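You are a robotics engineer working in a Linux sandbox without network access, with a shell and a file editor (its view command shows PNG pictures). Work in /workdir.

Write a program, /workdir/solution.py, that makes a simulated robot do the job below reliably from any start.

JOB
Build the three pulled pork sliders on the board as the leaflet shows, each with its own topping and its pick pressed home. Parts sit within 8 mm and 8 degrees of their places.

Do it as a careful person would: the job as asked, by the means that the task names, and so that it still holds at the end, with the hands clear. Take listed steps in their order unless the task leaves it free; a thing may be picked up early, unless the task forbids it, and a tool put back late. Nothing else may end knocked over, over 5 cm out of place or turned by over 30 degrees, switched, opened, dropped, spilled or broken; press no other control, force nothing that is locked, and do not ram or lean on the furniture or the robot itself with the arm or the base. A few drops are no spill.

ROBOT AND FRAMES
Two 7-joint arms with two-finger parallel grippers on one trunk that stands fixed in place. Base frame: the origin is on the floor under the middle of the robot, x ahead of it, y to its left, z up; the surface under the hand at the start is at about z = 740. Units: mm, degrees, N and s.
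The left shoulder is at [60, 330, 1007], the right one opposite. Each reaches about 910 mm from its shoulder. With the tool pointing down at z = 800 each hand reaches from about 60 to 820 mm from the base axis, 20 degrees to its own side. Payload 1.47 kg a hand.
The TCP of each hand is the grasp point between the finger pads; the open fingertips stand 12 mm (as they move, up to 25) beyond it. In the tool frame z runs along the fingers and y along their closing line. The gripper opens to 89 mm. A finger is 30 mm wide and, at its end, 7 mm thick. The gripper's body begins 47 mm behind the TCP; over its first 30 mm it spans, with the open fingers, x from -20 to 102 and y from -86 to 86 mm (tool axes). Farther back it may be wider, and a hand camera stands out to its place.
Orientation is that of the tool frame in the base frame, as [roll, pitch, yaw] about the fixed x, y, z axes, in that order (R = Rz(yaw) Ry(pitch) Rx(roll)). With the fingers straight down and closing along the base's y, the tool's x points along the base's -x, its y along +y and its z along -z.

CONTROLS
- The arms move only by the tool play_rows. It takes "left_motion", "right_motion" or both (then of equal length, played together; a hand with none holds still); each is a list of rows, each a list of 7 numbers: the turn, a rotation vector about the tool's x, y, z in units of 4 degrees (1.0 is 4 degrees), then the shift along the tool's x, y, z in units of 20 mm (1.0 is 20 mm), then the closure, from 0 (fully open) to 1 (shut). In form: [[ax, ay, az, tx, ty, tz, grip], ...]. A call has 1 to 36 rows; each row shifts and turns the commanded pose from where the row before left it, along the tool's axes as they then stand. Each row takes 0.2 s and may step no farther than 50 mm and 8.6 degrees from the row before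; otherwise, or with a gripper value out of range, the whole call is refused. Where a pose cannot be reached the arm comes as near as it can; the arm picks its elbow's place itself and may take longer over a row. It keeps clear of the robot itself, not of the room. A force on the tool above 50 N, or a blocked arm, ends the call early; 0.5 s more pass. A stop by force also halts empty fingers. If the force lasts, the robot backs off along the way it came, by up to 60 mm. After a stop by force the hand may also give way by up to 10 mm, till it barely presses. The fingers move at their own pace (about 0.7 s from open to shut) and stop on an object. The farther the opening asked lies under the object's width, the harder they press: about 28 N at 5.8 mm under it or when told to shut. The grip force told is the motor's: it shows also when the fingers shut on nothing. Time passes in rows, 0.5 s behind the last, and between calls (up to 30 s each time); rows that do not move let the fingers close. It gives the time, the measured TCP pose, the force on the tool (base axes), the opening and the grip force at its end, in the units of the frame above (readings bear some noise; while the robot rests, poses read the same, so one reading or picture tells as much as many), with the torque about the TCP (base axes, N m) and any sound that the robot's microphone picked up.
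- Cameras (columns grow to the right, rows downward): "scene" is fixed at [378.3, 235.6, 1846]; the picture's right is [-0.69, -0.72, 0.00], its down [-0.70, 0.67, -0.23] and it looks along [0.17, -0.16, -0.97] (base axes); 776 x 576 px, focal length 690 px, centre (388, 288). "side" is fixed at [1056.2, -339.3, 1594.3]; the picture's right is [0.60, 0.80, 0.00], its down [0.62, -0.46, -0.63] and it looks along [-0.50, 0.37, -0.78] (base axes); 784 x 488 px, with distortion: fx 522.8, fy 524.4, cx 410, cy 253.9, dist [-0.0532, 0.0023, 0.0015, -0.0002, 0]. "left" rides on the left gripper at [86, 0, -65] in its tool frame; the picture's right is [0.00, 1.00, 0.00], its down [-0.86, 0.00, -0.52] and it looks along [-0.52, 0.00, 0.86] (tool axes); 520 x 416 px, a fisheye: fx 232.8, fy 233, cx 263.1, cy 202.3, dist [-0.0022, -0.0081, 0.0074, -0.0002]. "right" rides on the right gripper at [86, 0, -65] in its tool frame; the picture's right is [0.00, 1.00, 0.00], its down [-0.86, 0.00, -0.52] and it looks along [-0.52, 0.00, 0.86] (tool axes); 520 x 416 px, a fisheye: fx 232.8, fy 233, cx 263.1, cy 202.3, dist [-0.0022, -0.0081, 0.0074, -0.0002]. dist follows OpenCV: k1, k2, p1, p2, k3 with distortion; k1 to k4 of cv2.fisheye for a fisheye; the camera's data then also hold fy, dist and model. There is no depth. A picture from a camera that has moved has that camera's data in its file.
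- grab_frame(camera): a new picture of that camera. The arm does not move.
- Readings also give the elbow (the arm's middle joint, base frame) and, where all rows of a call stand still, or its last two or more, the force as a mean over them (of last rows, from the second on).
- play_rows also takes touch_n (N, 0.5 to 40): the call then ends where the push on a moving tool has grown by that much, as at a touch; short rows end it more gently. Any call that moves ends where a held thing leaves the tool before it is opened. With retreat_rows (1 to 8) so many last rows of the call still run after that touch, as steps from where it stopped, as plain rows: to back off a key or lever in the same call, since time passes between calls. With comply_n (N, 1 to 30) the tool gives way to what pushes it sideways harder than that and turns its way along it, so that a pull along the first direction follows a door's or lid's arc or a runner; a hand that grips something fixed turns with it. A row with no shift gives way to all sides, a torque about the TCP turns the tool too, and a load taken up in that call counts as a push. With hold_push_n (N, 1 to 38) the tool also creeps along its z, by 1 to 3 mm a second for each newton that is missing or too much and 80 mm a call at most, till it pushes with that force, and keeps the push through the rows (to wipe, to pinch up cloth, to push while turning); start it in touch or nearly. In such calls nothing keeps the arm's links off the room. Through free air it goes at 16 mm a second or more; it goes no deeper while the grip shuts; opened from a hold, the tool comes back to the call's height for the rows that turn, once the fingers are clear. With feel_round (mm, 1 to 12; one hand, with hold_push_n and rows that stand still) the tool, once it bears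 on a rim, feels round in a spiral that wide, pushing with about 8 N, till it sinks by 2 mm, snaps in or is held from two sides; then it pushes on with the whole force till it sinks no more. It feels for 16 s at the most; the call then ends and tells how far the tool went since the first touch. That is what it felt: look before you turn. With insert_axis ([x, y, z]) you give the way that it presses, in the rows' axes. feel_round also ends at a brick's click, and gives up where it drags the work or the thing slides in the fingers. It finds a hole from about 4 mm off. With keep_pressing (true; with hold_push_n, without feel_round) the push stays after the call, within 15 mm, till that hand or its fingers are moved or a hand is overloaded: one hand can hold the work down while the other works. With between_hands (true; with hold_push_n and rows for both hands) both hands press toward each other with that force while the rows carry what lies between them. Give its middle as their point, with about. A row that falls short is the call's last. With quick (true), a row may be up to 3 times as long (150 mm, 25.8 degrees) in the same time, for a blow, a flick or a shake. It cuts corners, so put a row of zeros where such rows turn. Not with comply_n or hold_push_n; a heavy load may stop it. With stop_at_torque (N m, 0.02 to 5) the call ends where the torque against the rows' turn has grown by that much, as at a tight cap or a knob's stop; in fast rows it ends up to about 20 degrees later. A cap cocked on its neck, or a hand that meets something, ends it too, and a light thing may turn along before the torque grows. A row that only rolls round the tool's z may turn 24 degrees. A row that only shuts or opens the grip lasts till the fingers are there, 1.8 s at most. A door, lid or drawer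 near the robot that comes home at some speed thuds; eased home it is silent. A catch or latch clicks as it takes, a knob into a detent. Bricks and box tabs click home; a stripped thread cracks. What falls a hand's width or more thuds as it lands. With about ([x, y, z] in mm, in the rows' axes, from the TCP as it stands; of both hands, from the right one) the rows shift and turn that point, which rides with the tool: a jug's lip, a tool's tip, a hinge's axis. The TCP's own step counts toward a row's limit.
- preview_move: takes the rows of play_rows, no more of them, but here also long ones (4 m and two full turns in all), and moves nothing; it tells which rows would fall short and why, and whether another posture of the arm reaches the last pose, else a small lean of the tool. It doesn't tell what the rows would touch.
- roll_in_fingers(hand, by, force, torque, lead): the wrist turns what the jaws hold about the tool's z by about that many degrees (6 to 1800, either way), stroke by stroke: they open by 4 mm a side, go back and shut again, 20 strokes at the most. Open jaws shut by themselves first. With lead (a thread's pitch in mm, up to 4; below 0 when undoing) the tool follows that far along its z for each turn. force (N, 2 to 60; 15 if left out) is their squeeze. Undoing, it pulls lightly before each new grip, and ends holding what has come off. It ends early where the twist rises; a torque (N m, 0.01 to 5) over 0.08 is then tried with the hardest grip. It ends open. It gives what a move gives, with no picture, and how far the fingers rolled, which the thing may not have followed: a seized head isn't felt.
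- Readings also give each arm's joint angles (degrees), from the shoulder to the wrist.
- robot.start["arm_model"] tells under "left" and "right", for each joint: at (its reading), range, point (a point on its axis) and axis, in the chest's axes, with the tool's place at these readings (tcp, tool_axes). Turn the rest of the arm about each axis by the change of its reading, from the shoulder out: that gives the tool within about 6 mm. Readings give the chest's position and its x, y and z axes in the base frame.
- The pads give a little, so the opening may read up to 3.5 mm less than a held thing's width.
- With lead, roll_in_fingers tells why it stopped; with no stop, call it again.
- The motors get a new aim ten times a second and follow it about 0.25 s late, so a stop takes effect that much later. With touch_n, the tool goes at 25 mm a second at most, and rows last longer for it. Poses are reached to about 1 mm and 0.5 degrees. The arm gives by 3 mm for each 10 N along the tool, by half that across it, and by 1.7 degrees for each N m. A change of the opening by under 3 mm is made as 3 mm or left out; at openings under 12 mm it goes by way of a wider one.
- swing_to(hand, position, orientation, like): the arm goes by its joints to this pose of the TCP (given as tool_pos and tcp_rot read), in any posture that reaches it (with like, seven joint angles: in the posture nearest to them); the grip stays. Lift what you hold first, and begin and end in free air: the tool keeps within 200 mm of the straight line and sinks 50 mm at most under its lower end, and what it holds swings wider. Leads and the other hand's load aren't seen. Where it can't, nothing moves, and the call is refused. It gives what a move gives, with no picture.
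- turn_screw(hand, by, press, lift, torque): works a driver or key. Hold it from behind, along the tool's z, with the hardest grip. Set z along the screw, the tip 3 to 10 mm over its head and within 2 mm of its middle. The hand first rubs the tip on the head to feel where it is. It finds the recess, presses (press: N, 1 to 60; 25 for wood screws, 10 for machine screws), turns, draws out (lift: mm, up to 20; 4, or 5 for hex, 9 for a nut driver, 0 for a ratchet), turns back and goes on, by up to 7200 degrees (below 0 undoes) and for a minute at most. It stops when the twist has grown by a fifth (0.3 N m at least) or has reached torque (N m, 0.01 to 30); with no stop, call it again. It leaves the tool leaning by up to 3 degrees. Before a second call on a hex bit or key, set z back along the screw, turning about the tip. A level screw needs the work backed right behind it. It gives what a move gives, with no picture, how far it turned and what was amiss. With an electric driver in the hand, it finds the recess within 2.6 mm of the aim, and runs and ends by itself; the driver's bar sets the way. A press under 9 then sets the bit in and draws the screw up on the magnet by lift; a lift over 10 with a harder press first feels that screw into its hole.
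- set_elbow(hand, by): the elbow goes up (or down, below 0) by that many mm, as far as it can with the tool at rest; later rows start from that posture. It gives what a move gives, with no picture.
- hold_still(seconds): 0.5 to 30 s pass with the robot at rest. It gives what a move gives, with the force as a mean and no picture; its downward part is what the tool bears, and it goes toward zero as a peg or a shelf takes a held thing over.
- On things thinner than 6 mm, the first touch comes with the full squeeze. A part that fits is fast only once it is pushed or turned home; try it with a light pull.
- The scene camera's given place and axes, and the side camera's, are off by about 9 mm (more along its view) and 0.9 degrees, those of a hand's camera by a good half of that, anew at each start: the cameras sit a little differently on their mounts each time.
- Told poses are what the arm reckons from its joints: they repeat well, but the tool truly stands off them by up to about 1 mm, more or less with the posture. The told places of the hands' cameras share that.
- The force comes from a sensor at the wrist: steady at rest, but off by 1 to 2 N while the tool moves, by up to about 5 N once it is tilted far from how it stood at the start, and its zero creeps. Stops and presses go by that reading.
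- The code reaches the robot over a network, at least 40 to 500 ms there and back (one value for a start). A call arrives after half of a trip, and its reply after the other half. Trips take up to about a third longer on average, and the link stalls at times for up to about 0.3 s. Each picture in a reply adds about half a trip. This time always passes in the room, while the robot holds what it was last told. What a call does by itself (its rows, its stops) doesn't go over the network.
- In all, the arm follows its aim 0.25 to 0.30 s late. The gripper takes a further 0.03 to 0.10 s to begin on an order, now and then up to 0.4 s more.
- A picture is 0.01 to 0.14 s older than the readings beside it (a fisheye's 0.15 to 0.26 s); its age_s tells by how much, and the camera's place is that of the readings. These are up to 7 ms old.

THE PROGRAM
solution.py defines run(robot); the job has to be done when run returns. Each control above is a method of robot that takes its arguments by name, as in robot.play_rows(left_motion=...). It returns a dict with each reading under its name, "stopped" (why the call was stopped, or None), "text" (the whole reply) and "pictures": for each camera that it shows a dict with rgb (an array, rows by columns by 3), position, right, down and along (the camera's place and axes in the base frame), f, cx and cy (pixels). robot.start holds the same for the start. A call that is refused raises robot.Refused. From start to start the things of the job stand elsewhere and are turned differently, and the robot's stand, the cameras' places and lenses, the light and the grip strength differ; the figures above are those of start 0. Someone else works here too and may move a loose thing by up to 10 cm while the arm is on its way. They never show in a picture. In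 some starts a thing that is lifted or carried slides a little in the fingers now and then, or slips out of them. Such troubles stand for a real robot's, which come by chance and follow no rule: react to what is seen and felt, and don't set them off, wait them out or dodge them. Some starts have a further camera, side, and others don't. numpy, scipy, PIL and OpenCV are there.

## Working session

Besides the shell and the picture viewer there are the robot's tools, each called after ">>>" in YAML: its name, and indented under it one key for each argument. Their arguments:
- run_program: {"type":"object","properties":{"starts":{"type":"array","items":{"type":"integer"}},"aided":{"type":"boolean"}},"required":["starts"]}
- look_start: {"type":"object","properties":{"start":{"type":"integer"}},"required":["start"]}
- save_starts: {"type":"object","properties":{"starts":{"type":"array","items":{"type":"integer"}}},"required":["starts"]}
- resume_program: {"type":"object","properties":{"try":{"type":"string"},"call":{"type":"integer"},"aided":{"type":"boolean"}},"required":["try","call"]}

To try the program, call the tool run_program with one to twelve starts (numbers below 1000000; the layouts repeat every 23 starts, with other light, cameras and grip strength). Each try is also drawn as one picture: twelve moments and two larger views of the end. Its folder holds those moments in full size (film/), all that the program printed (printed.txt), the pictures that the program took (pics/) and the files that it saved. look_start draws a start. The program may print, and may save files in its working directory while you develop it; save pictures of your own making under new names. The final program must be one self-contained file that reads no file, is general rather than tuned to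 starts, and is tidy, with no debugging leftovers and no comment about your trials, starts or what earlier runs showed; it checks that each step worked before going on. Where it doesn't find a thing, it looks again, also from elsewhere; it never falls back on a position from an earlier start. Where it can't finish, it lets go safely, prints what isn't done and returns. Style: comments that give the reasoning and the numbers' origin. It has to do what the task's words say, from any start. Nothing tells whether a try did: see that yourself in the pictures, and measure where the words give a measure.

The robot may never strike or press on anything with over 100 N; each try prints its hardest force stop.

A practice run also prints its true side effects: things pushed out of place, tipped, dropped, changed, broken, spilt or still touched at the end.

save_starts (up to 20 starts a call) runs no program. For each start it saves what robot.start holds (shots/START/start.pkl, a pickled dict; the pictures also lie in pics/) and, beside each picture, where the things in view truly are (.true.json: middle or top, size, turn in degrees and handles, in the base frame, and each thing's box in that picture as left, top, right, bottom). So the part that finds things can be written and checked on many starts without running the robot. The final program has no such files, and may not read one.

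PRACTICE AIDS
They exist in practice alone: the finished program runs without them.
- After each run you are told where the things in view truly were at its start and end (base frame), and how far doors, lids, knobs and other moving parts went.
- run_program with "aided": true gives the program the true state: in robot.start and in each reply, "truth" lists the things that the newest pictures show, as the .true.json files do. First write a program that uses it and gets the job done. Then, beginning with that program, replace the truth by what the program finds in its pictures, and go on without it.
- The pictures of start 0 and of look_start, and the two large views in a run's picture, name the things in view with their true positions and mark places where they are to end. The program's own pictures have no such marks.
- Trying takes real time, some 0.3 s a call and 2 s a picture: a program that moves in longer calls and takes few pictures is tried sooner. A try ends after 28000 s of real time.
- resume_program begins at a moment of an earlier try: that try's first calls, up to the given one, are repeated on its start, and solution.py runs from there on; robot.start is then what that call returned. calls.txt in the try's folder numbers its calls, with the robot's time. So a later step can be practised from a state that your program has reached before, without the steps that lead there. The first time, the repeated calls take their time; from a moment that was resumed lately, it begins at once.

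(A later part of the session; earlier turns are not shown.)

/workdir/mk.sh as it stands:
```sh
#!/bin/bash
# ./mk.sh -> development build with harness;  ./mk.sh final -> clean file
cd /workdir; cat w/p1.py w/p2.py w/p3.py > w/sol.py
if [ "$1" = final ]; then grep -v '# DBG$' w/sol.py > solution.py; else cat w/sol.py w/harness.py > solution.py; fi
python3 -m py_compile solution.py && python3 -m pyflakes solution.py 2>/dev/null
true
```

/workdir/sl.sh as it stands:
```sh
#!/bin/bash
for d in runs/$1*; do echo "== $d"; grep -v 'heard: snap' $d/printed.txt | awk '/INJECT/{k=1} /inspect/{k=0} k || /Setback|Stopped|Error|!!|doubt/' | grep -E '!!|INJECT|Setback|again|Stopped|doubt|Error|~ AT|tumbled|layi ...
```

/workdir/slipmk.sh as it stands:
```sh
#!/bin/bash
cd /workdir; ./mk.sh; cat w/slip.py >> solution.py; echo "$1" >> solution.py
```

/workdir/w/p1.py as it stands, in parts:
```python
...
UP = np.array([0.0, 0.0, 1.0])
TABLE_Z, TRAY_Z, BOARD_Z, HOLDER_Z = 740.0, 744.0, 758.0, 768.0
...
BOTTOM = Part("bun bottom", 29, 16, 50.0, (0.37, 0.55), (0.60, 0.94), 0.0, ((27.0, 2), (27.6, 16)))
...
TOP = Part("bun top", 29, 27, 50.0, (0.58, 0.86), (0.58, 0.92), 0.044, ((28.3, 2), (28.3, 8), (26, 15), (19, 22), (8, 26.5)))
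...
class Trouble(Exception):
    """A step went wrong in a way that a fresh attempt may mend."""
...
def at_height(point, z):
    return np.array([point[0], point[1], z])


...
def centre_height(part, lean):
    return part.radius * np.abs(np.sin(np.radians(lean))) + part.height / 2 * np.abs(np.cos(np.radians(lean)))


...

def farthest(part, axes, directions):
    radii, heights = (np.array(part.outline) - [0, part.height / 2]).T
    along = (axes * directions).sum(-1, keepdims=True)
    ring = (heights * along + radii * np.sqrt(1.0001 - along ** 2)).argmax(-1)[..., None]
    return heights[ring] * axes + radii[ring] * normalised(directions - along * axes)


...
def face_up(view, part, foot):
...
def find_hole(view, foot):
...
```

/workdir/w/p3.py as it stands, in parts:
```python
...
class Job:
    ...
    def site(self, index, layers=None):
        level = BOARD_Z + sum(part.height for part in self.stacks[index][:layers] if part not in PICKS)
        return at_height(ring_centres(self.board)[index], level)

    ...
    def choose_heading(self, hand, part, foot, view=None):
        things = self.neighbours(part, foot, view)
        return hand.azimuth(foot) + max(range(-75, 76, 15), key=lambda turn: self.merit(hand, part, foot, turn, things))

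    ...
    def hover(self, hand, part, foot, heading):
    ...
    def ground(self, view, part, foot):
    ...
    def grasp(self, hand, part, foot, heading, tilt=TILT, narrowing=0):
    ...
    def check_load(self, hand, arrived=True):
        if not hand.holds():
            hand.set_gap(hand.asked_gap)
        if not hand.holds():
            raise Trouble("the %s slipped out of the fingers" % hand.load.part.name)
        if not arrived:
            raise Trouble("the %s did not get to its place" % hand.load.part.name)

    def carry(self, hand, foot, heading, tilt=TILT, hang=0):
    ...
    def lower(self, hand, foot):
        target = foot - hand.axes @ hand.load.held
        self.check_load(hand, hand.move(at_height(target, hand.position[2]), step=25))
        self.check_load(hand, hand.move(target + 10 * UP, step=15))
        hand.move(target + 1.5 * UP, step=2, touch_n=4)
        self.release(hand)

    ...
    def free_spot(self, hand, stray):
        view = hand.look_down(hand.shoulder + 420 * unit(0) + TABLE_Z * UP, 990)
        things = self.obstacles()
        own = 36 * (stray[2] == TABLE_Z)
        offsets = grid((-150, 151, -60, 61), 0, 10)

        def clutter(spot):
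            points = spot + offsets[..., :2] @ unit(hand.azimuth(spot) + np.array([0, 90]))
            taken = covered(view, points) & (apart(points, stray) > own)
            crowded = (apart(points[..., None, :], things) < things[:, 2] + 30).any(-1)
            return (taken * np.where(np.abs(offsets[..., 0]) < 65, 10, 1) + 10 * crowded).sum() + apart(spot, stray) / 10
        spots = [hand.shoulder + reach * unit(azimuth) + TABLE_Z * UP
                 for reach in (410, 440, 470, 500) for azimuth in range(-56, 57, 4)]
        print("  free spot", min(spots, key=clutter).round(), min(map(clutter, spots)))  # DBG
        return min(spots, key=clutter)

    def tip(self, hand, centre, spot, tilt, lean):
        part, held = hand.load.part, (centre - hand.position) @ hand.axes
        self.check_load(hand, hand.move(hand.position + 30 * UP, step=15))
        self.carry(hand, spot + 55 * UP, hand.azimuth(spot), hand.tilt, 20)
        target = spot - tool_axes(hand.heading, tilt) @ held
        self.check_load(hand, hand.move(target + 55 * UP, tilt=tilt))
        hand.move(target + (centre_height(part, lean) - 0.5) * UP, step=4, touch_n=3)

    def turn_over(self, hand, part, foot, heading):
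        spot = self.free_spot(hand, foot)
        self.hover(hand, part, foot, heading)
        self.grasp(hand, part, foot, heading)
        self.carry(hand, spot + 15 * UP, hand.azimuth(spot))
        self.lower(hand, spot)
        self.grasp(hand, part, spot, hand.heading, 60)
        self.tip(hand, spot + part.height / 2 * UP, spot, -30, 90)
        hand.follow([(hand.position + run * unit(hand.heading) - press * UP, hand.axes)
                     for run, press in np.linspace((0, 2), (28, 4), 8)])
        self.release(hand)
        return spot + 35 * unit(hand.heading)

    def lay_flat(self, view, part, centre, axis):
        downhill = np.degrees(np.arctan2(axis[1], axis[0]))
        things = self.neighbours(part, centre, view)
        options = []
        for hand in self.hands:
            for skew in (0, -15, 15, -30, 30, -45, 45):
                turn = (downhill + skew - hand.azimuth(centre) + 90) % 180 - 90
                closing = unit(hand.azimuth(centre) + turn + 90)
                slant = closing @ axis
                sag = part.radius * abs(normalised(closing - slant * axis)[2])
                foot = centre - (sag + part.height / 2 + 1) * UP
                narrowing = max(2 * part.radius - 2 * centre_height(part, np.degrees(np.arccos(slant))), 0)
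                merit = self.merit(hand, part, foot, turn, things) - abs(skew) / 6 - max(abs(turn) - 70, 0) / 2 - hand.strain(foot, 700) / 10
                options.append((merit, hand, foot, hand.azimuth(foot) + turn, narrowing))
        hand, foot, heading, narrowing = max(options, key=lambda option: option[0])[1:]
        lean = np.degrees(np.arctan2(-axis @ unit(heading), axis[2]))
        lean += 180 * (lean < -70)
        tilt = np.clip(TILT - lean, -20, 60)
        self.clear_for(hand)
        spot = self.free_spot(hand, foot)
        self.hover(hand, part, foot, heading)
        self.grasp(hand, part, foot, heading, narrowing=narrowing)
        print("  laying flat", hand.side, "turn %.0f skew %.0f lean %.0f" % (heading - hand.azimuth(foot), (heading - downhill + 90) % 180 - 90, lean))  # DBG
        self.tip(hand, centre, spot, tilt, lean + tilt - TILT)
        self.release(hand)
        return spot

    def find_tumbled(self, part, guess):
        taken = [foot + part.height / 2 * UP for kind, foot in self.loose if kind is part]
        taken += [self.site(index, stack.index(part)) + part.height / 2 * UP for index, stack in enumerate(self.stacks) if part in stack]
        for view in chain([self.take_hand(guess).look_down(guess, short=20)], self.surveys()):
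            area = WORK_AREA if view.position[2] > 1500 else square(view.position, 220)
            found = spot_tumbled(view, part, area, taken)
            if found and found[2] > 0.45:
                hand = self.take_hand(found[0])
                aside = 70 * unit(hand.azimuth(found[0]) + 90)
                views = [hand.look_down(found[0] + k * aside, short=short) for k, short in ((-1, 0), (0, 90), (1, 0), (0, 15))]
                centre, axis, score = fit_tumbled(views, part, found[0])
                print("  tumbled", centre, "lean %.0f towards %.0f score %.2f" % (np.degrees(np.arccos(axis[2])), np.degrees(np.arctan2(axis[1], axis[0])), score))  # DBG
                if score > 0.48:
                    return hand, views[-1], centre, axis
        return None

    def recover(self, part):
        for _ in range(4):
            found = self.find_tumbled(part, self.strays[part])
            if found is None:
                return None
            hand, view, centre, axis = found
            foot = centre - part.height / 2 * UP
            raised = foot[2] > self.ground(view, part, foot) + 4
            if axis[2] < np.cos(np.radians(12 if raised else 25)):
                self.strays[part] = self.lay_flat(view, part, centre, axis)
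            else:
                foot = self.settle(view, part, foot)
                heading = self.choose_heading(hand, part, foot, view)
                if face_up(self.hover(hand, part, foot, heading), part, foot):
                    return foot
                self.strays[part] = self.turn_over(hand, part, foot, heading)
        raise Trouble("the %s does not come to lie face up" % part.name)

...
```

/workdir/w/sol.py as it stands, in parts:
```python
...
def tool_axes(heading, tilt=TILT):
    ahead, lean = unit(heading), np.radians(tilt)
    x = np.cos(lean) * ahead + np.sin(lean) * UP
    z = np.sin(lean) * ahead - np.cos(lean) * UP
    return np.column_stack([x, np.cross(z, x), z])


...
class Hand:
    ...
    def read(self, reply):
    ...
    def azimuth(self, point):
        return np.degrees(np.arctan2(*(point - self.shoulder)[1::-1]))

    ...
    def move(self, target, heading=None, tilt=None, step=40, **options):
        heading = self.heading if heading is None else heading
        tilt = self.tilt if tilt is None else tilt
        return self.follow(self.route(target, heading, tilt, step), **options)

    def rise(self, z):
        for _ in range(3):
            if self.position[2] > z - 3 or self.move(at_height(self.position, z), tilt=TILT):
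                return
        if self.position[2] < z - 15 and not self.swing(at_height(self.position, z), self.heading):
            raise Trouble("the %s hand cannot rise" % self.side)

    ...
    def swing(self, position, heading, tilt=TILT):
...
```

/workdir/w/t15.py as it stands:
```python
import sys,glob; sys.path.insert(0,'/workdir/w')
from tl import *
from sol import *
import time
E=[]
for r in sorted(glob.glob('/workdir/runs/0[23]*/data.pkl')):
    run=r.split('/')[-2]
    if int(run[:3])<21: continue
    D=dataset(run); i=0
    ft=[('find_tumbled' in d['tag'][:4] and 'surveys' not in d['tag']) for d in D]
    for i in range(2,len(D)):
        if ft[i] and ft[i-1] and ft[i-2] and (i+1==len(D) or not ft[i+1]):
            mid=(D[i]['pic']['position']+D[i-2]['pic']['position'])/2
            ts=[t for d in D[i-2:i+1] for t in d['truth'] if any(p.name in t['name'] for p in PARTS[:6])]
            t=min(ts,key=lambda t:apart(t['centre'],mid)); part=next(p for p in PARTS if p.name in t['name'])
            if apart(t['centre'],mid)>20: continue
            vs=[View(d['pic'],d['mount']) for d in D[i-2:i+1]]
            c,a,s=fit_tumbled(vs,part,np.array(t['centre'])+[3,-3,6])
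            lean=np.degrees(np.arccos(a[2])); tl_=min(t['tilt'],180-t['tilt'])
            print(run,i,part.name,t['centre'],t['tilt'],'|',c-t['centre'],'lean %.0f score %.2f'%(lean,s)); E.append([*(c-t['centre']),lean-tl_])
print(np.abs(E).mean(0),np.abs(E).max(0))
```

```bash
cd /workdir && for p in "31 150 155" "32 197 202" "33 160 188" "33 320 329" "33 615 660"; do set -- $p; echo "-- $1"; awk -v a=$2 -v b=$3 '$1>=a && $1<=b' runs/037_start$1/printed.txt | cut -c1-190 | grep -v '^ *\.$'; done
```

```text
-- 31
151   253   grip 51.7 3.0 [-1.3  0.9  2.5]
151   253   laying flat left turn -9 skew 0 lean 29
154   261    >> left hand out of reach, approached as far as the arm can: row 1 (row 1: joi
154   261   short [-8.3 -5.2  9.5] ((13.660912479913023), (29.399939628804514)) [ 148.8  -10.9 -175.5  145.4   27.4   -7.   -23.2]
154   261 Setback: the bun bottom did not get to its place
155   268   short [-1.7 -0.3  3.3] ((3.733062242703717), (0.5693823225825807)) [126.5  -5.9 -97.8 165.  -14.2 -15.   -3.5]
-- 32
198   376   grip 50.7 2.5 [-0.1  0.   0. ]
198   376   laying flat right turn -6 skew 0 lean 18
201   381    >> right hand out of reach, approached as far as the arm can: row 1 (row 1: jo
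201   381   short [-4.6 -4.1  8.8] ((10.788724695624934), (17.929806162740952)) [-135.9  -10.6  175.7  145.6  -22.7   -6.1   19.5]
201   381 Setback: the bun bottom did not get to its place
-- 33
160   307   tumbled [479.3 592.7 763.7] lean 11 towards 88 score 0.78
166   318   free spot [340. -85. 740.] 79.14930466464259
171   328   grip 50.9 2.7 [-1.3  0.8 -1.3]
175   340    >> stopped in row 6 (left hand): the force on the tool changed by as much as w (50.9, 1.7, [337.5, -82.3, 773.0])
178   345   grip 50.9 2.4 [-3.3  1.7  0.8]
182   355    >> stopped in row 8 (left hand): the force on the tool changed by as much as w (50.9, 2.2, [349.7, -98.7, 779.7])
184   359 Setback: the bun bottom does not come to lie face up
188   364    ~ AT slider board [562.0, 37.0, 749.0] tilt 0 pic 49
188   364    ~ AT bun bottom [521.0, 273.0, 752.0] tilt 0 pic 49
188   364    ~ AT bun bottom [609.0, 114.0, 766.0] tilt 0 pic 49
188   364    ~ AT bun top [372.0, -131.0, 753.0] tilt 0 pic 49
-- 33
321   625    >> stopped in row 5 (right hand): the held thing left the tool; the commanded  (50.5, 2.4, [366.8, 63.3, 773.4])
325   632   grip 51.3 1.9 [-0.3 -0.7  0.3]
328   639    >> right hand out of reach, approached as far as the arm can: row 11 (row 11: 
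328   639   short [-3.  -3.9  3.1] ((5.848707169626379), (16.900855858479236)) [175.3 -74.9 -94.5  97.6 -67.1  93.8  39.2]
328   639 Setback: the bun bottom did not get to its place
-- 33
627  1230   tumbled [396.9 102.5 764.3] lean 11 towards -72 score 0.79
635  1244   free spot [349. -40. 740.] 26.059917121587326
640  1254   grip 50.9 3.4 [-1.8  1.7  0.2]
644  1261    >> stopped in row 4 (left hand): the force on the tool changed by as much as w (50.9, 2.1, [348.3, -39.7, 776.9])
647  1266   grip 51.3 2.1 [-3.9  2.7  0.1]
648  1267    >> stopped in row 3 (left hand): the held thing left the tool; the commanded p (49.8, 0.0, [343.8, -32.6, 795.8])
649  1269 Setback: the bun bottom slipped out of the fingers
655  1283    ~ AT bun top [350.0, -44.0, 753.0] tilt 180 pic 151
```

```bash
cd /workdir && python3 - <<'E'
def rep(a,b):
    global s
    assert s.count(a)==1,(a,s.count(a)); s=s.replace(a,b)
s=open('w/p1.py').read()
rep('''def farthest(part, axes, directions):
    radii, heights = (np.array(part.outline) - [0, part.height / 2]).T
''','''def waist(part):
    radii, heights = np.transpose(part.outline)
    return heights[radii > radii.max() - 1].mean()


def farthest(part, axes, directions):
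    radii, heights = (np.array(part.outline) - [0, waist(part)]).T
''')
open('w/p1.py','w').write(s)
s=open('w/p3.py').read()
rep("for reach in (410, 440, 470, 500)","for reach in (450, 480, 510)")
rep('''        target = spot - tool_axes(hand.heading, tilt) @ held
        self.check_load(hand, hand.move(target + 55 * UP, tilt=tilt))
        hand.move(target + (centre_height(part, lean) - 0.5) * UP, step=4, touch_n=3)
''','''        hand.move(spot + 55 * UP - tool_axes(hand.heading, tilt) @ held, tilt=tilt)
        self.check_load(hand)
        hand.move(spot + (centre_height(part, lean) - 0.5) * UP - hand.axes @ held, step=4, touch_n=3)
''')
rep('''        self.carry(hand, spot + 15 * UP, hand.azimuth(spot))
        self.lower(hand, spot)
        self.grasp(hand, part, spot, hand.heading, 60)
''','''        self.carry(hand, spot + 15 * UP, hand.azimuth(spot), hang=10)
        self.lower(hand, spot)
        self.strays[part] = spot
        hand.rise(980)
        hand.swing(hand.position, hand.heading)
        self.hover(hand, part, spot, hand.heading)
        self.grasp(hand, part, spot, hand.heading, 60)
''')
rep("foot = centre - (sag + part.height / 2 + 1) * UP","foot = at_height(centre, max(centre[2] - sag - waist(part) - 1, TABLE_Z))")
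rep('''        taken = [foot + part.height / 2 * UP for kind, foot in self.loose if kind is part]
        taken += [self.site(index, stack.index(part)) + part.height / 2 * UP for''','''        taken = [foot + waist(kind) * UP for kind, foot in self.loose if kind is part or (part, kind) == (BOTTOM, TOP)]
        taken += [self.site(index, stack.index(part)) + waist(part) * UP for''')
old=s[s.index("            foot = centre - part.height / 2 * UP\n"):s.index('''        raise Trouble("the %s does not come to lie face up"''')]
rep(old,'''            foot = centre - waist(part) * UP
            level = self.ground(view, part, foot)
            resting = foot[2] < level + 4 or abs(centre[2] - (level + part.height - waist(part))) < 4
            if axis[2] < np.cos(np.radians(25 if resting else 12)):
                self.strays[part] = self.lay_flat(view, part, centre, axis)
                continue
            foot = at_height(foot, level) if resting else foot
            heading = self.choose_heading(hand, part, foot, view)
            view = self.hover(hand, part, foot, heading)
            if face_up(view, part, foot):
                return foot
            if part is BOTTOM and find_hole(view, foot) is not None:
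                self.loose.append((TOP, foot))
            else:
                self.strays[part] = self.turn_over(hand, part, foot, heading)
''')
rep("    def recover(self, part):\n        for _ in range(4):","    def recover(self, part):\n        for _ in range(5):")
open('w/p3.py','w').write(s)
E
sed -i "s/c,a,s=fit_tumbled(vs,part,np.array(t\['centre'\])+\[3,-3,6\])/c,a,s=fit_tumbled(vs,part,np.array(t['centre'])+[3,-3,6]); c=c+a*(part.height\/2-waist(part))*(1 if t['tilt']<90 else -1)/; s/if int(run\[:3\])<21: continue/if int(run[:3])<int(sys.argv[1]): continue/" w/t15.py
./slipmk.sh "SEED=1; KINDS=PARTS[:6]; CHANCE=0.6; SPAN=(0.15,1.0)"; timeout 500 python3 w/t15.py 36 | awk 'NR<30 || NR%3==0'
```

```text
036_start30 62 bun top [589.0, 172.0, 761.0] 18 | [-1.1  1.2 -0.6] lean 25 score 0.74
036_start30 68 bun top [590.0, 171.0, 753.0] 0 | [-0.5 -1.2  0.2] lean 8 score 0.71
036_start30 74 bun top [590.0, 171.0, 753.0] 0 | [-0.3 -1.6  0.8] lean 9 score 0.71
036_start30 80 bun top [535.0, 539.0, 753.0] 0 | [ 0.1 -0.3  0.5] lean 8 score 0.69
036_start30 86 bun top [535.0, 539.0, 753.0] 0 | [ 0.2 -0.5  1.8] lean 11 score 0.67
037_start31 68 bun bottom [501.0, 74.0, 766.0] 0 | [-1.  -1.3 -2.4] lean 28 score 0.50
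[ 0.5  1.   1.1 11.9] [ 1.1  1.6  2.4 27.8]
```

>>> run_program:
  starts: [32,33,34,35]
  aided: true

```text
start 32: the program ran to its end; ended at 1838 s after 985 calls; force stops 0; side effects: none; picture: runs/038_start32/film.png
truly, at the start (base frame, mm): slider board middle [656.0, 12.0, 749.0], turned -93.0 degrees; bun bottom middle [589.0, 447.0, 752.0], turned -106.0 degrees; pulled pork portion middle [757.0, -260.0, 753.0], turned -101.0 degrees; coleslaw portion middle [542.0, -308.0, 749.0], turned -87.0 degrees; bun top middle [680.0, 422.0, 757.0], turned -106.0 degrees; bun bottom middle [566.0, 365.0, 752.0], turned -106.0 degrees; pulled pork portion middle [741.0, -343.0, 753.0], turned -101.0 degrees; pickle slice middle [546.0, -385.0, 749.0], turned -87.0 degrees; bun top middle [657.0, 340.0, 757.0], turned -106.0 degrees; bun bottom middle [544.0, 283.0, 752.0], turned -106.0 degrees; pulled pork portion middle [725.0, -427.0, 753.0], turned -101.0 degrees; onion slice middle [537.0, -230.0, 749.0], turned -87.0 degrees; bun top middle [634.0, 258.0, 757.0], turned -106.0 degrees; yellow pick middle [798.0, -113.0, 777.0], turned -76.0 degrees; green pick middle [808.0, -157.0, 777.0], turned -76.0 degrees; purple pick middle [787.0, -70.0, 777.0], turned -76.0 degrees
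truly, at the end (base frame, mm): slider board middle [656.0, 12.0, 749.0], turned -93.0 degrees; bun bottom middle [651.0, -78.0, 766.0], turned -66.0 degrees; pulled pork portion middle [660.0, 101.0, 783.0], turned -79.0 degrees; coleslaw portion middle [662.0, 100.0, 797.0], turned -59.0 degrees; bun top middle [653.0, -79.0, 815.0], turned 165.0 degrees; bun bottom middle [656.0, 12.0, 766.0], turned -157.0 degrees; pulled pork portion middle [653.0, 11.0, 783.0], turned -72.0 degrees; pickle slice middle [657.0, 10.0, 796.0], turned -21.0 degrees; bun top middle [656.0, 11.0, 815.0], turned -24.0 degrees; bun bottom middle [661.0, 101.0, 766.0], turned -114.0 degrees; pulled pork portion middle [651.0, -78.0, 783.0], turned -72.0 degrees; onion slice middle [651.0, -77.0, 797.0], turned -9.0 degrees; bun top middle [663.0, 101.0, 815.0], turned 159.0 degrees; yellow pick middle [663.0, 101.0, 838.0], turned -59.0 degrees; green pick middle [656.0, 11.0, 837.0], turned -59.0 degrees; purple pick middle [653.0, -79.0, 838.0], turned -73.0 degrees
                                                                                                                                                                                                                                                                                                                                                                                                                                                                                                                                                                                                                                                                                                                                                                                                                                                                                                                                                                                                                                                                                                                                                                                                                                                                                                                                                                                   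                                                                                                                                                                                                                                                                                                                                                                                                                                                                                                                                                                                                                                                                                                                                                                                                                                                                                                                                                                                                                                                                                                                                                                                                               .

start 33: the program ran to its end; ended at 1622 s after 869 calls; force stops 0; side effects: none; picture: runs/038_start33/film.png
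truly, at the start (base frame, mm): slider board middle [558.0, 47.0, 749.0], turned 56.0 degrees; bun bottom middle [501.0, 457.0, 752.0], turned -88.0 degrees; pulled pork portion middle [702.0, -194.0, 753.0], turned -85.0 degrees; coleslaw portion middle [520.0, -286.0, 749.0], turned -72.0 degrees; bun top middle [595.0, 460.0, 757.0], turned -88.0 degrees; bun bottom middle [503.0, 372.0, 752.0], turned -88.0 degrees; pulled pork portion middle [710.0, -279.0, 753.0], turned -85.0 degrees; pickle slice middle [544.0, -360.0, 749.0], turned -72.0 degrees; bun top middle [597.0, 375.0, 757.0], turned -88.0 degrees; bun bottom middle [506.0, 287.0, 752.0], turned -88.0 degrees; pulled pork portion middle [718.0, -363.0, 753.0], turned -85.0 degrees; onion slice middle [496.0, -212.0, 749.0], turned -72.0 degrees; bun top middle [600.0, 290.0, 757.0], turned -88.0 degrees; yellow pick middle [783.0, -20.0, 777.0], turned -89.0 degrees; green pick middle [783.0, -65.0, 777.0], turned -89.0 degrees; purple pick middle [782.0, 25.0, 777.0], turned -89.0 degrees
truly, at the end (base frame, mm): slider board middle [558.0, 47.0, 749.0], turned 56.0 degrees; bun bottom middle [507.0, -26.0, 766.0], turned -143.0 degrees; pulled pork portion middle [607.0, 120.0, 783.0], turned -98.0 degrees; coleslaw portion middle [608.0, 120.0, 797.0], turned 12.0 degrees; bun top middle [508.0, -28.0, 815.0], turned -65.0 degrees; bun bottom middle [557.0, 46.0, 766.0], turned -74.0 degrees; pulled pork portion middle [557.0, 47.0, 783.0], turned -22.0 degrees; pickle slice middle [558.0, 47.0, 796.0], turned -16.0 degrees; bun top middle [559.0, 47.0, 814.0], turned 162.0 degrees; bun bottom middle [607.0, 120.0, 766.0], turned -95.0 degrees; pulled pork portion middle [508.0, -26.0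, 783.0], turned -26.0 degrees; onion slice middle [508.0, -26.0, 797.0], turned -47.0 degrees; bun top middle [610.0, 121.0, 815.0], turned -104.0 degrees; yellow pick middle [610.0, 121.0, 838.0], turned -74.0 degrees; green pick middle [559.0, 47.0, 837.0], turned -72.0 degrees; purple pick middle [508.0, -28.0, 838.0], turned -104.0 degrees
                                                                                                                                                                                                                                                                                                                                                                                                                                                                                                                                                                                                                                                                                                                                                                                                                                                                                                                                                                                                                                                                                                                                                                                                                                                                                                                                                                                                                                                                                                                                                                                                                                                                                                                                                                                                                                                                                                                                                                                                                                                                                                                                     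                                                                                                                                                                                                                                                                                                                                                                                                                                                             .

start 34: the program ran to its end; ended at 1247 s after 773 calls; force stops 0; side effects: none; picture: runs/038_start34/film.png
truly, at the start (base frame, mm): slider board middle [542.0, 42.0, 749.0], turned -150.0 degrees; bun bottom middle [620.0, 510.0, 752.0], turned -109.0 degrees; pulled pork portion middle [701.0, -173.0, 753.0], turned -86.0 degrees; coleslaw portion middle [511.0, -265.0, 749.0], turned -84.0 degrees; bun top middle [709.0, 479.0, 757.0], turned -109.0 degrees; bun bottom middle [592.0, 430.0, 752.0], turned -109.0 degrees; pulled pork portion middle [706.0, -258.0, 753.0], turned -86.0 degrees; pickle slice middle [520.0, -343.0, 749.0], turned -84.0 degrees; bun top middle [681.0, 399.0, 757.0], turned -109.0 degrees; bun bottom middle [564.0, 350.0, 752.0], turned -109.0 degrees; pulled pork portion middle [712.0, -343.0, 753.0], turned -86.0 degrees; onion slice middle [502.0, -187.0, 749.0], turned -84.0 degrees; bun top middle [653.0, 319.0, 757.0], turned -109.0 degrees; yellow pick middle [739.0, 91.0, 777.0], turned -85.0 degrees; green pick middle [743.0, 46.0, 777.0], turned -85.0 degrees; purple pick middle [735.0, 136.0, 777.0], turned -85.0 degrees
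truly, at the end (base frame, mm): slider board middle [542.0, 42.0, 749.0], turned -150.0 degrees; bun bottom middle [465.0, -1.0, 766.0], turned 167.0 degrees; pulled pork portion middle [618.0, 88.0, 783.0], turned -95.0 degrees; coleslaw portion middle [619.0, 87.0, 797.0], turned -29.0 degrees; bun top middle [465.0, -2.0, 815.0], turned -113.0 degrees; bun bottom middle [541.0, 43.0, 766.0], turned 165.0 degrees; pulled pork portion middle [541.0, 41.0, 783.0], turned 4.0 degrees; pickle slice middle [543.0, 43.0, 797.0], turned -75.0 degrees; bun top middle [543.0, 41.0, 815.0], turned -153.0 degrees; bun bottom middle [616.0, 87.0, 766.0], turned -136.0 degrees; pulled pork portion middle [465.0, -2.0, 783.0], turned -46.0 degrees; onion slice middle [464.0, -2.0, 797.0], turned -76.0 degrees; bun top middle [618.0, 88.0, 815.0], turned -95.0 degrees; yellow pick middle [618.0, 88.0, 838.0], turned -105.0 degrees; green pick middle [543.0, 41.0, 838.0], turned -93.0 degrees; purple pick middle [465.0, -2.0, 838.0], turned -108.0 degrees
                                                                                                                                                                                                                                                                                                                                                                                                                                                                                                                                                                                                                                                                                                                                                                                                                                                                                                                                                                                                                                                                                                                                                                                                                                                                                                                                                                                          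                                                                                                                                                                                                                                                                                                                                                                                                                                                                                                                                                                                                                                                                                                                                                                                                                                                                                                                                                                                                                                                                                                                                                                                                        .

start 35: the program ran to its end; ended at 852 s after 601 calls; force stops 0; side effects: none; picture: runs/038_start35/film.png
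truly, at the start (base frame, mm): slider board middle [559.0, 111.0, 749.0], turned -156.0 degrees; bun bottom middle [548.0, 463.0, 752.0], turned -68.0 degrees; pulled pork portion middle [667.0, -151.0, 753.0], turned -83.0 degrees; coleslaw portion middle [453.0, -193.0, 749.0], turned -85.0 degrees; bun top middle [635.0, 499.0, 757.0], turned -68.0 degrees; bun bottom middle [580.0, 385.0, 752.0], turned -68.0 degrees; pulled pork portion middle [678.0, -235.0, 753.0], turned -83.0 degrees; pickle slice middle [459.0, -271.0, 749.0], turned -85.0 degrees; bun top middle [667.0, 420.0, 757.0], turned -68.0 degrees; bun bottom middle [612.0, 306.0, 752.0], turned -68.0 degrees; pulled pork portion middle [689.0, -319.0, 753.0], turned -83.0 degrees; onion slice middle [447.0, -116.0, 749.0], turned -85.0 degrees; bun top middle [699.0, 341.0, 757.0], turned -68.0 degrees; yellow pick middle [768.0, 14.0, 777.0], turned -98.0 degrees; green pick middle [761.0, -30.0, 777.0], turned -98.0 degrees; purple pick middle [774.0, 59.0, 777.0], turned -98.0 degrees
truly, at the end (base frame, mm): slider board middle [591.0, 63.0, 749.0], turned -156.0 degrees; bun bottom middle [509.0, 27.0, 766.0], turned -113.0 degrees; pulled pork portion middle [672.0, 100.0, 783.0], turned -65.0 degrees; coleslaw portion middle [670.0, 99.0, 797.0], turned -69.0 degrees; bun top middle [507.0, 27.0, 815.0], turned -113.0 degrees; bun bottom middle [589.0, 65.0, 766.0], turned -91.0 degrees; pulled pork portion middle [590.0, 63.0, 783.0], turned -59.0 degrees; pickle slice middle [591.0, 64.0, 796.0], turned -58.0 degrees; bun top middle [591.0, 66.0, 815.0], turned -113.0 degrees; bun bottom middle [670.0, 100.0, 766.0], turned -50.0 degrees; pulled pork portion middle [508.0, 27.0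, 783.0], turned -109.0 degrees; onion slice middle [509.0, 28.0, 797.0], turned -76.0 degrees; bun top middle [672.0, 100.0, 815.0], turned -75.0 degrees; yellow pick middle [672.0, 100.0, 838.0], turned -96.0 degrees; green pick middle [591.0, 66.0, 837.0], turned -85.0 degrees; purple pick middle [507.0, 27.0, 838.0], turned -80.0 degrees
                                                                                                                                                                                                                                                                                                                                                                                                                                                                                                                                                                                                                                                                                                                                                                                                                                                                                                                                                                                                                                                                                                                                                                                                                                                                                                                                                                                                                                                                                                                                                                                                                                                                                                                                                                                                                                                                                                                                                                                                                                                                                                                                        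                                                                                                                                                                                                                                                                                                                                                                                                                                                          .
```

```bash
cd /workdir && sed -i "s/grep -v 'slipped out.\*XX'/awk '\/INJECT\/{j=1} \/slipped\/ \&\& j{j=0; next} {print}'/" sl.sh && ./sl.sh 038 70
```

```text
== runs/038_start32
42  INJECT bun bottom 6 10
50  ~ AT bun bottom [582, 181, 748] tilt 0 pic 15
58  tumbled [582.9 181.4 754.1] lean 10 towards -28 score 0.76
61  ~ AT bun bottom [536, 159, 748] tilt 0 pic 20
80  ~ AT bun bottom [661, 101, 766] tilt 0 pic 25
87  INJECT bun bottom 9 17
95  ~ AT bun bottom [607, 191, 754] tilt 16 pic 28
103  tumbled [608. 191.5 758.5] lean 19 towards -98 score 0.75
111  laying flat right turn 38 skew 0 lean 19
120  ~ AT bun bottom [427, 23, 748] tilt 0 pic 35
128  tumbled [427.1 22.9 753.6] lean 13 towards -69 score 0.75
135  laying flat left turn -29 skew 0 lean -13
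146  ~ AT bun bottom [374, -72, 748] tilt 0 pic 42
154  tumbled [373.6 -72.4 751. ] lean 11 towards 116 score 0.75
174  ~ AT bun bottom [656, 10, 766] tilt 0 pic 51
183  INJECT bun bottom 12 24
191  ~ AT bun bottom [647, 190, 756] tilt 21 pic 54
199  tumbled [647.3 189.6 759.9] lean 25 towards -103 score 0.77
206  laying flat left turn -75 skew 15 lean -24
217  ~ AT bun bottom [428, -25, 748] tilt 0 pic 61
225  tumbled [427.3 -25.3 753.2] lean 17 towards 122 score 0.76
233  laying flat left turn -14 skew 0 lean 17
241  ~ AT bun bottom [443, 91, 748] tilt 0 pic 68
249  tumbled [442.9 90.3 753.1] lean 12 towards -36 score 0.76
256  laying flat left turn -4 skew 0 lean -12
259  Setback: the bun bottom slipped
265  ~ AT bun bottom [402, -54, 748] tilt 0 pic 75
273  tumbled [402.1 -54.2 752. ] lean 12 towards 11 score 0.76
293  ~ AT bun bottom [651, -78, 766] tilt 0 pic 84
300  INJECT pulled pork 15 17
309  ~ AT pulled pork portion [615, 54, 767] tilt 0 pic 87
319  tumbled [615.3 52.8 769.7] lean 29 towards -117 score 0.54
328  laying flat right turn 43 skew 15 lean 28
331  Setback: the pulled pork slipped
336  ~ AT pulled pork portion [504, 20, 749] tilt 0 pic 94
336  ~ AT bun bottom [658, 6, 766] tilt 0 pic 94
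345  tumbled [504.6 20. 747.3] lean 3 towards 159 score 0.69
365  ~ AT pulled pork portion [660, 101, 783] tilt 0 pic 103
377  site in doubt [656.2 11.2 -93.3]
380  Setback: the bun bottom of slider 2 is not in its place
474  INJECT coleslaw 16 20
484  ~ AT coleslaw portion [619, -11, 781] tilt 57 pic 134
493  tumbled [618.8 -11.4 780.6] lean 59 towards -145 score 0.64
500  laying flat right turn 6 skew 0 lean 59
508  ~ AT coleslaw portion [452, -2, 745] tilt 0 pic 141
516  tumbled [451.9 -2. 747.5] lean 11 towards 44 score 0.68
537  ~ AT coleslaw portion [662, 100, 797] tilt 0 pic 150
544  INJECT pickle 17 19
552  ~ AT pickle slice [600, -19, 763] tilt 0 pic 153
560  tumbled [600.7 -19.1 763.4] lean 9 towards 115 score 0.72
580  ~ AT pickle slice [657, 11, 797] tilt 0 pic 162
587  INJECT onion 7 9
595  ~ AT onion slice [535, -122, 745] tilt 180 pic 165
603  tumbled [ 536.6 -122.5 744.6] lean 4 towards -10 score 0.75
624  ~ AT onion slice [427, -24, 745] tilt 180 pic 173
636  ~ AT onion slice [459, 5, 745] tilt 0 pic 174
644  tumbled [459.5 5.1 747.9] lean 12 towards -6 score 0.70
664  ~ AT onion slice [651, -77, 797] tilt 0 pic 183
671  INJECT bun top 2 8
679  ~ AT bun top [630, 235, 762] tilt 9 pic 186
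687  tumbled [630.5 233.3 753.5] lean 16 towards 44 score 0.75
694  laying flat left turn 54 skew 0 lean -16
705  ~ AT bun top [426, -23, 753] tilt 0 pic 193
713  tumbled [426.2 -23.4 745.5] lean 9 towards 34 score 0.75
735  ~ AT bun top [662, 101, 815] tilt 0 pic 202
743  INJECT bun top 9 16
751  ~ AT bun top [602, 189, 754] tilt 173 pic 205
759  tumbled [602.5 188.3 761.6] lean 5 towards -120 score 0.72
792  ~ AT bun top [469, -68, 753] tilt 0 pic 214
800  tumbled [468.5 -68.1 746.3] lean 11 towards 87 score 0.78
== runs/038_start33
43  INJECT bun bottom 2 9
51  ~ AT bun bottom [512, 272, 752] tilt 0 pic 15
59  tumbled [510.3 271.4 758.6] lean 23 towards 165 score 0.69
66  laying flat left turn -8 skew -0 lean 23
74  ~ AT bun bottom [329, -69, 748] tilt 0 pic 22
82  tumbled [328.9 -68.1 753.4] lean 11 towards -9 score 0.75
102  ~ AT bun bottom [607, 119, 766] tilt 0 pic 31
109  INJECT bun bottom 12 15
117  ~ AT bun bottom [516, 127, 757] tilt 24 pic 34
125  tumbled [513.1 129.3 761.2] lean 42 towards 134 score 0.70
132  laying flat left turn -22 skew 0 lean 42
148  tumbled [328.7 -67.9 753.3] lean 13 towards -85 score 0.73
155  laying flat left turn -29 skew 0 lean -13
165  ~ AT bun bottom [493, 602, 748] tilt 0 pic 48
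173  tumbled [491.9 601.6 753.1] lean 12 towards 20 score 0.76
193  ~ AT bun bottom [557, 47, 766] tilt 0 pic 57
217  INJECT pulled pork 3 15
225  ~ AT pulled pork portion [692, -159, 759] tilt 13 pic 64
233  tumbled [ 692.1 -157.8 760.6] lean 19 towards -78 score 0.65
240  laying flat right turn 72 skew -15 lean 19
251  ~ AT pulled pork portion [374, 70, 749] tilt 0 pic 71
259  tumbled [373.2 71.1 748.4] lean 5 towards 48 score 0.68
279  ~ AT pulled pork portion [607, 120, 783] tilt 0 pic 80
287  INJECT pulled pork 9 18
295  ~ AT pulled pork portion [627, -112, 749] tilt 0 pic 83
303  tumbled [ 627.4 -111.3 747.8] lean 3 towards 13 score 0.68
323  ~ AT pulled pork portion [557, 47, 783] tilt 0 pic 92
330  INJECT pulled pork 19 21
338  ~ AT pulled pork portion [450, -82, 766] tilt 90 pic 95
346  tumbled [450.3 -81.2 765.5] lean 86 towards 46 score 0.60
353  laying flat right turn 14 skew 0 lean 94
362  ~ AT pulled pork portion [369, 69, 749] tilt 0 pic 102
370  tumbled [368.9 68.8 748.3] lean 5 towards 85 score 0.69
392  ~ AT pulled pork portion [508, -25, 783] tilt 0 pic 111
400  INJECT coleslaw 15 19
409  ~ AT coleslaw portion [572, 13, 782] tilt 63 pic 114
417  tumbled [570.9 12.4 781.2] lean 64 towards -73 score 0.66
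424  laying flat left turn -41 skew 0 lean -64
432  ~ AT coleslaw portion [326, -62, 745] tilt 0 pic 121
440  tumbled [325.4 -61.8 745.6] lean 6 towards -26 score 0.64
460  ~ AT coleslaw portion [608, 120, 797] tilt 0 pic 130
468  INJECT pickle 6 19
476  ~ AT pickle slice [560, -264, 756] tilt 17 pic 133
486  tumbled [ 561.4 -263.5 754.2] lean 10 towards -156 score 0.32
529  ~ AT pickle slice [558, 47, 797] tilt 0 pic 152
536  INJECT onion 4 9
544  ~ AT onion slice [486, -145, 751] tilt 15 pic 155
552  tumbled [ 486.5 -144.4 753.2] lean 20 towards 123 score 0.69
561  laying flat left turn -9 skew 0 lean 20
569  ~ AT onion slice [329, -67, 745] tilt 0 pic 162
577  tumbled [329.4 -66.5 749.5] lean 16 towards 18 score 0.66
585  laying flat right turn -26 skew 0 lean -16
595  ~ AT onion slice [345, 93, 745] tilt 0 pic 169
603  tumbled [344.9 94.1 745.5] lean 2 towards -8 score 0.68
623  ~ AT onion slice [508, -25, 797] tilt 0 pic 178
649  INJECT bun top 6 16
657  ~ AT bun top [581, 249, 764] tilt 15 pic 185
665  tumbled [580.1 246.7 755.6] lean 20 towards 63 score 0.76
672  laying flat left turn 73 skew 0 lean -20
682  ~ AT bun top [346, -94, 753] tilt 0 pic 192
690  tumbled [344.9 -94.3 744.9] lean 8 towards -7 score 0.76
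710  ~ AT bun top [558, 46, 815] tilt 0 pic 201
717  INJECT bun top 10 23
725  ~ AT bun top [586, 247, 764] tilt 16 pic 204
733  tumbled [585. 244.5 755. ] lean 22 towards 83 score 0.76
740  laying flat left turn -73 skew 15 lean 21
758  tumbled [344.8 -92. 745.6] lean 10 towards -91 score 0.76
778  ~ AT bun top [508, -27, 815] tilt 0 pic 220
== runs/038_start34
57  INJECT bun bottom 6 18
65  ~ AT bun bottom [587, 312, 756] tilt 11 pic 19
73  tumbled [587.1 312. 760.1] lean 17 towards 88 score 0.72
80  laying flat left turn 45 skew -45 lean -12
89  ~ AT bun bottom [620, 518, 752] tilt 0 pic 26
89  ~ AT bun top [708, 485, 757] tilt 0 pic 26
89  ~ AT bun bottom [497, 599, 748] tilt 0 pic 26
89  ~ AT bun top [679, 405, 757] tilt 0 pic 26
89  ~ AT bun top [649, 326, 757] tilt 0 pic 26
97  tumbled [496.5 598.7 750. ] lean 2 towards -19 score 0.76
117  ~ AT bun bottom [541, 44, 766] tilt 0 pic 35
124  INJECT bun bottom 9 27
132  ~ AT bun bottom [615, 318, 765] tilt 37 pic 38
140  tumbled [610.7 316.8 766.3] lean 54 towards -168 score 0.68
147  laying flat left turn 14 skew 0 lean 54
157  ~ AT bun bottom [495, 602, 748] tilt 0 pic 45
165  tumbled [494.8 601.5 751.5] lean 10 towards 97 score 0.76
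185  ~ AT bun bottom [465, -1, 766] tilt 0 pic 54
194  INJECT pulled pork 5 13
202  ~ AT pulled pork portion [665, -86, 749] tilt 0 pic 57
210  tumbled [666. -85.4 747.8] lean 4 towards 51 score 0.67
230  ~ AT pulled pork portion [618, 88, 783] tilt 0 pic 66
237  INJECT pulled pork 6 17
245  ~ AT pulled pork portion [655, -154, 759] tilt 13 pic 69
245  ~ AT pulled pork portion [710, -339, 753] tilt 0 pic 69
253  tumbled [ 656.3 -153.7 758.6] lean 14 towards -54 score 0.58
260  laying flat right turn -71 skew 0 lean -14
268  ~ AT pulled pork portion [539, -503, 749] tilt 0 pic 76
276  tumbled [ 540.6 -501.4 748.8] lean 6 towards -65 score 0.68
296  ~ AT pulled pork portion [541, 41, 783] tilt 0 pic 85
319  INJECT coleslaw 3 17
327  ~ AT coleslaw portion [529, -228, 749] tilt 0 pic 92
335  tumbled [ 529.9 -227.5 750.3] lean 16 towards -103 score 0.58
355  ~ AT coleslaw portion [619, 87, 797] tilt 0 pic 101
364  INJECT pickle 12 18
372  ~ AT pickle slice [530, -109, 745] tilt 0 pic 104
380  tumbled [ 530.9 -108.3 745.5] lean 6 towards 109 score 0.80
400  ~ AT pickle slice [542, 43, 797] tilt 0 pic 113
407  INJECT onion 2 9
415  ~ AT onion slice [491, -165, 753] tilt 9 pic 116
423  tumbled [ 490.9 -163.7 754. ] lean 13 towards -71 score 0.62
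431  laying flat left turn -22 skew 0 lean -13
439  ~ AT onion slice [346, -94, 745] tilt 0 pic 123
447  tumbled [346.8 -93.7 749.3] lean 15 towards -26 score 0.71
454  laying flat left turn 30 skew 0 lean -15
462  ~ AT onion slice [468, 585, 745] tilt 0 pic 130
470  tumbled [467.9 584.4 745.8] lean 7 towards -99 score 0.71
490  ~ AT onion slice [464, -2, 797] tilt 0 pic 139
498  INJECT bun top 10 12
506  ~ AT bun top [564, 137, 766] tilt 32 pic 142
514  tumbled [565.7 133.2 757.9] lean 35 towards 125 score 0.73
521  laying flat left turn -33 skew 0 lean 35
531  ~ AT bun top [499, 239, 753] tilt 0 pic 149
539  tumbled [498.5 238.7 744.9] lean 8 towards -33 score 0.75
559  ~ AT bun top [618, 88, 815] tilt 0 pic 158
566  INJECT bun top 13 21
574  ~ AT bun top [612, 217, 753] tilt 0 pic 161
582  tumbled [611.8 217.2 744.9] lean 8 towards -43 score 0.74
602  ~ AT bun top [542, 42, 815] tilt 0 pic 170
609  INJECT bun top 21 29
617  ~ AT bun top [509, 136, 753] tilt 180 pic 173
625  tumbled [509.9 135.7 759.1] lean 3 towards -31 score 0.72
646  ~ AT bun top [500, 236, 753] tilt 180 pic 181
657  ~ AT bun top [557, 217, 753] tilt 0 pic 182
665  tumbled [556.9 216.4 744.9] lean 8 towards -8 score 0.75
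685  ~ AT bun top [465, -2, 815] tilt 0 pic 191
== runs/038_start35
41  INJECT bun bottom 2 8
49  ~ AT slider board [590, 65, 749] tilt 0 pic 15
49  ~ AT bun bottom [609, 285, 752] tilt 0 pic 15
57  tumbled [607.6 285.7 754.6] lean 4 towards -5 score 0.69
71  ~ AT bun bottom [556, 358, 752] tilt 0 pic 23
71  ~ AT bun top [658, 387, 757] tilt 0 pic 23
71  ~ AT bun bottom [583, 277, 752] tilt 0 pic 23
71  ~ AT bun top [672, 307, 757] tilt 0 pic 23
71  ~ AT bun top [699, 227, 757] tilt 0 pic 23
71  site in doubt None
74  ~ AT bun bottom [597, 176, 752] tilt 0 pic 24
77  Setback: the bun bottom slipped
88  tumbled [698.5 227.7 748.6] lean 8 towards -105 score 0.77
102  tumbled [671.3 307.8 747.3] lean 4 towards 176 score 0.79
116  tumbled [594.9 176.7 756.3] lean 5 towards 77 score 0.69
136  ~ AT bun bottom [670, 100, 766] tilt 0 pic 47
161  INJECT bun bottom 4 15
169  ~ AT bun bottom [559, 293, 752] tilt 0 pic 54
177  tumbled [557.8 293.3 758.1] lean 9 towards -3 score 0.69
197  ~ AT bun bottom [509, 28, 766] tilt 0 pic 63
238  INJECT pulled pork 16 20
246  ~ AT pulled pork portion [518, -50, 760] tilt 27 pic 74
254  tumbled [516.4 -49.3 759.1] lean 33 towards -80 score 0.58
262  laying flat left turn -41 skew 0 lean -33
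272  ~ AT pulled pork portion [493, 601, 749] tilt 0 pic 81
280  tumbled [491.4 601.7 747.6] lean 1 towards 140 score 0.71
293  Setback: the pulled pork slipped
298  ~ AT pulled pork portion [531, 517, 749] tilt 0 pic 89
306  tumbled [529.5 517.2 748.2] lean 4 towards 26 score 0.71
328  ~ AT pulled pork portion [508, 27, 783] tilt 0 pic 98
385  INJECT bun top 3 8
393  ~ AT bun top [662, 201, 757] tilt 0 pic 113
401  tumbled [661. 202. 748.7] lean 16 towards -122 score 0.74
421  ~ AT bun top [671, 100, 815] tilt 0 pic 122
428  INJECT bun top 5 14
436  ~ AT bun top [628, 216, 757] tilt 0 pic 125
444  tumbled [626.9 217. 748.1] lean 15 towards -69 score 0.76
464  ~ AT bun top [591, 64, 815] tilt 0 pic 134
473  INJECT bun top 5 20
481  ~ AT bun top [634, 299, 757] tilt 0 pic 138
489  tumbled [633.3 299.3 748.6] lean 16 towards -54 score 0.76
509  ~ AT bun top [507, 27, 815] tilt 0 pic 147
```

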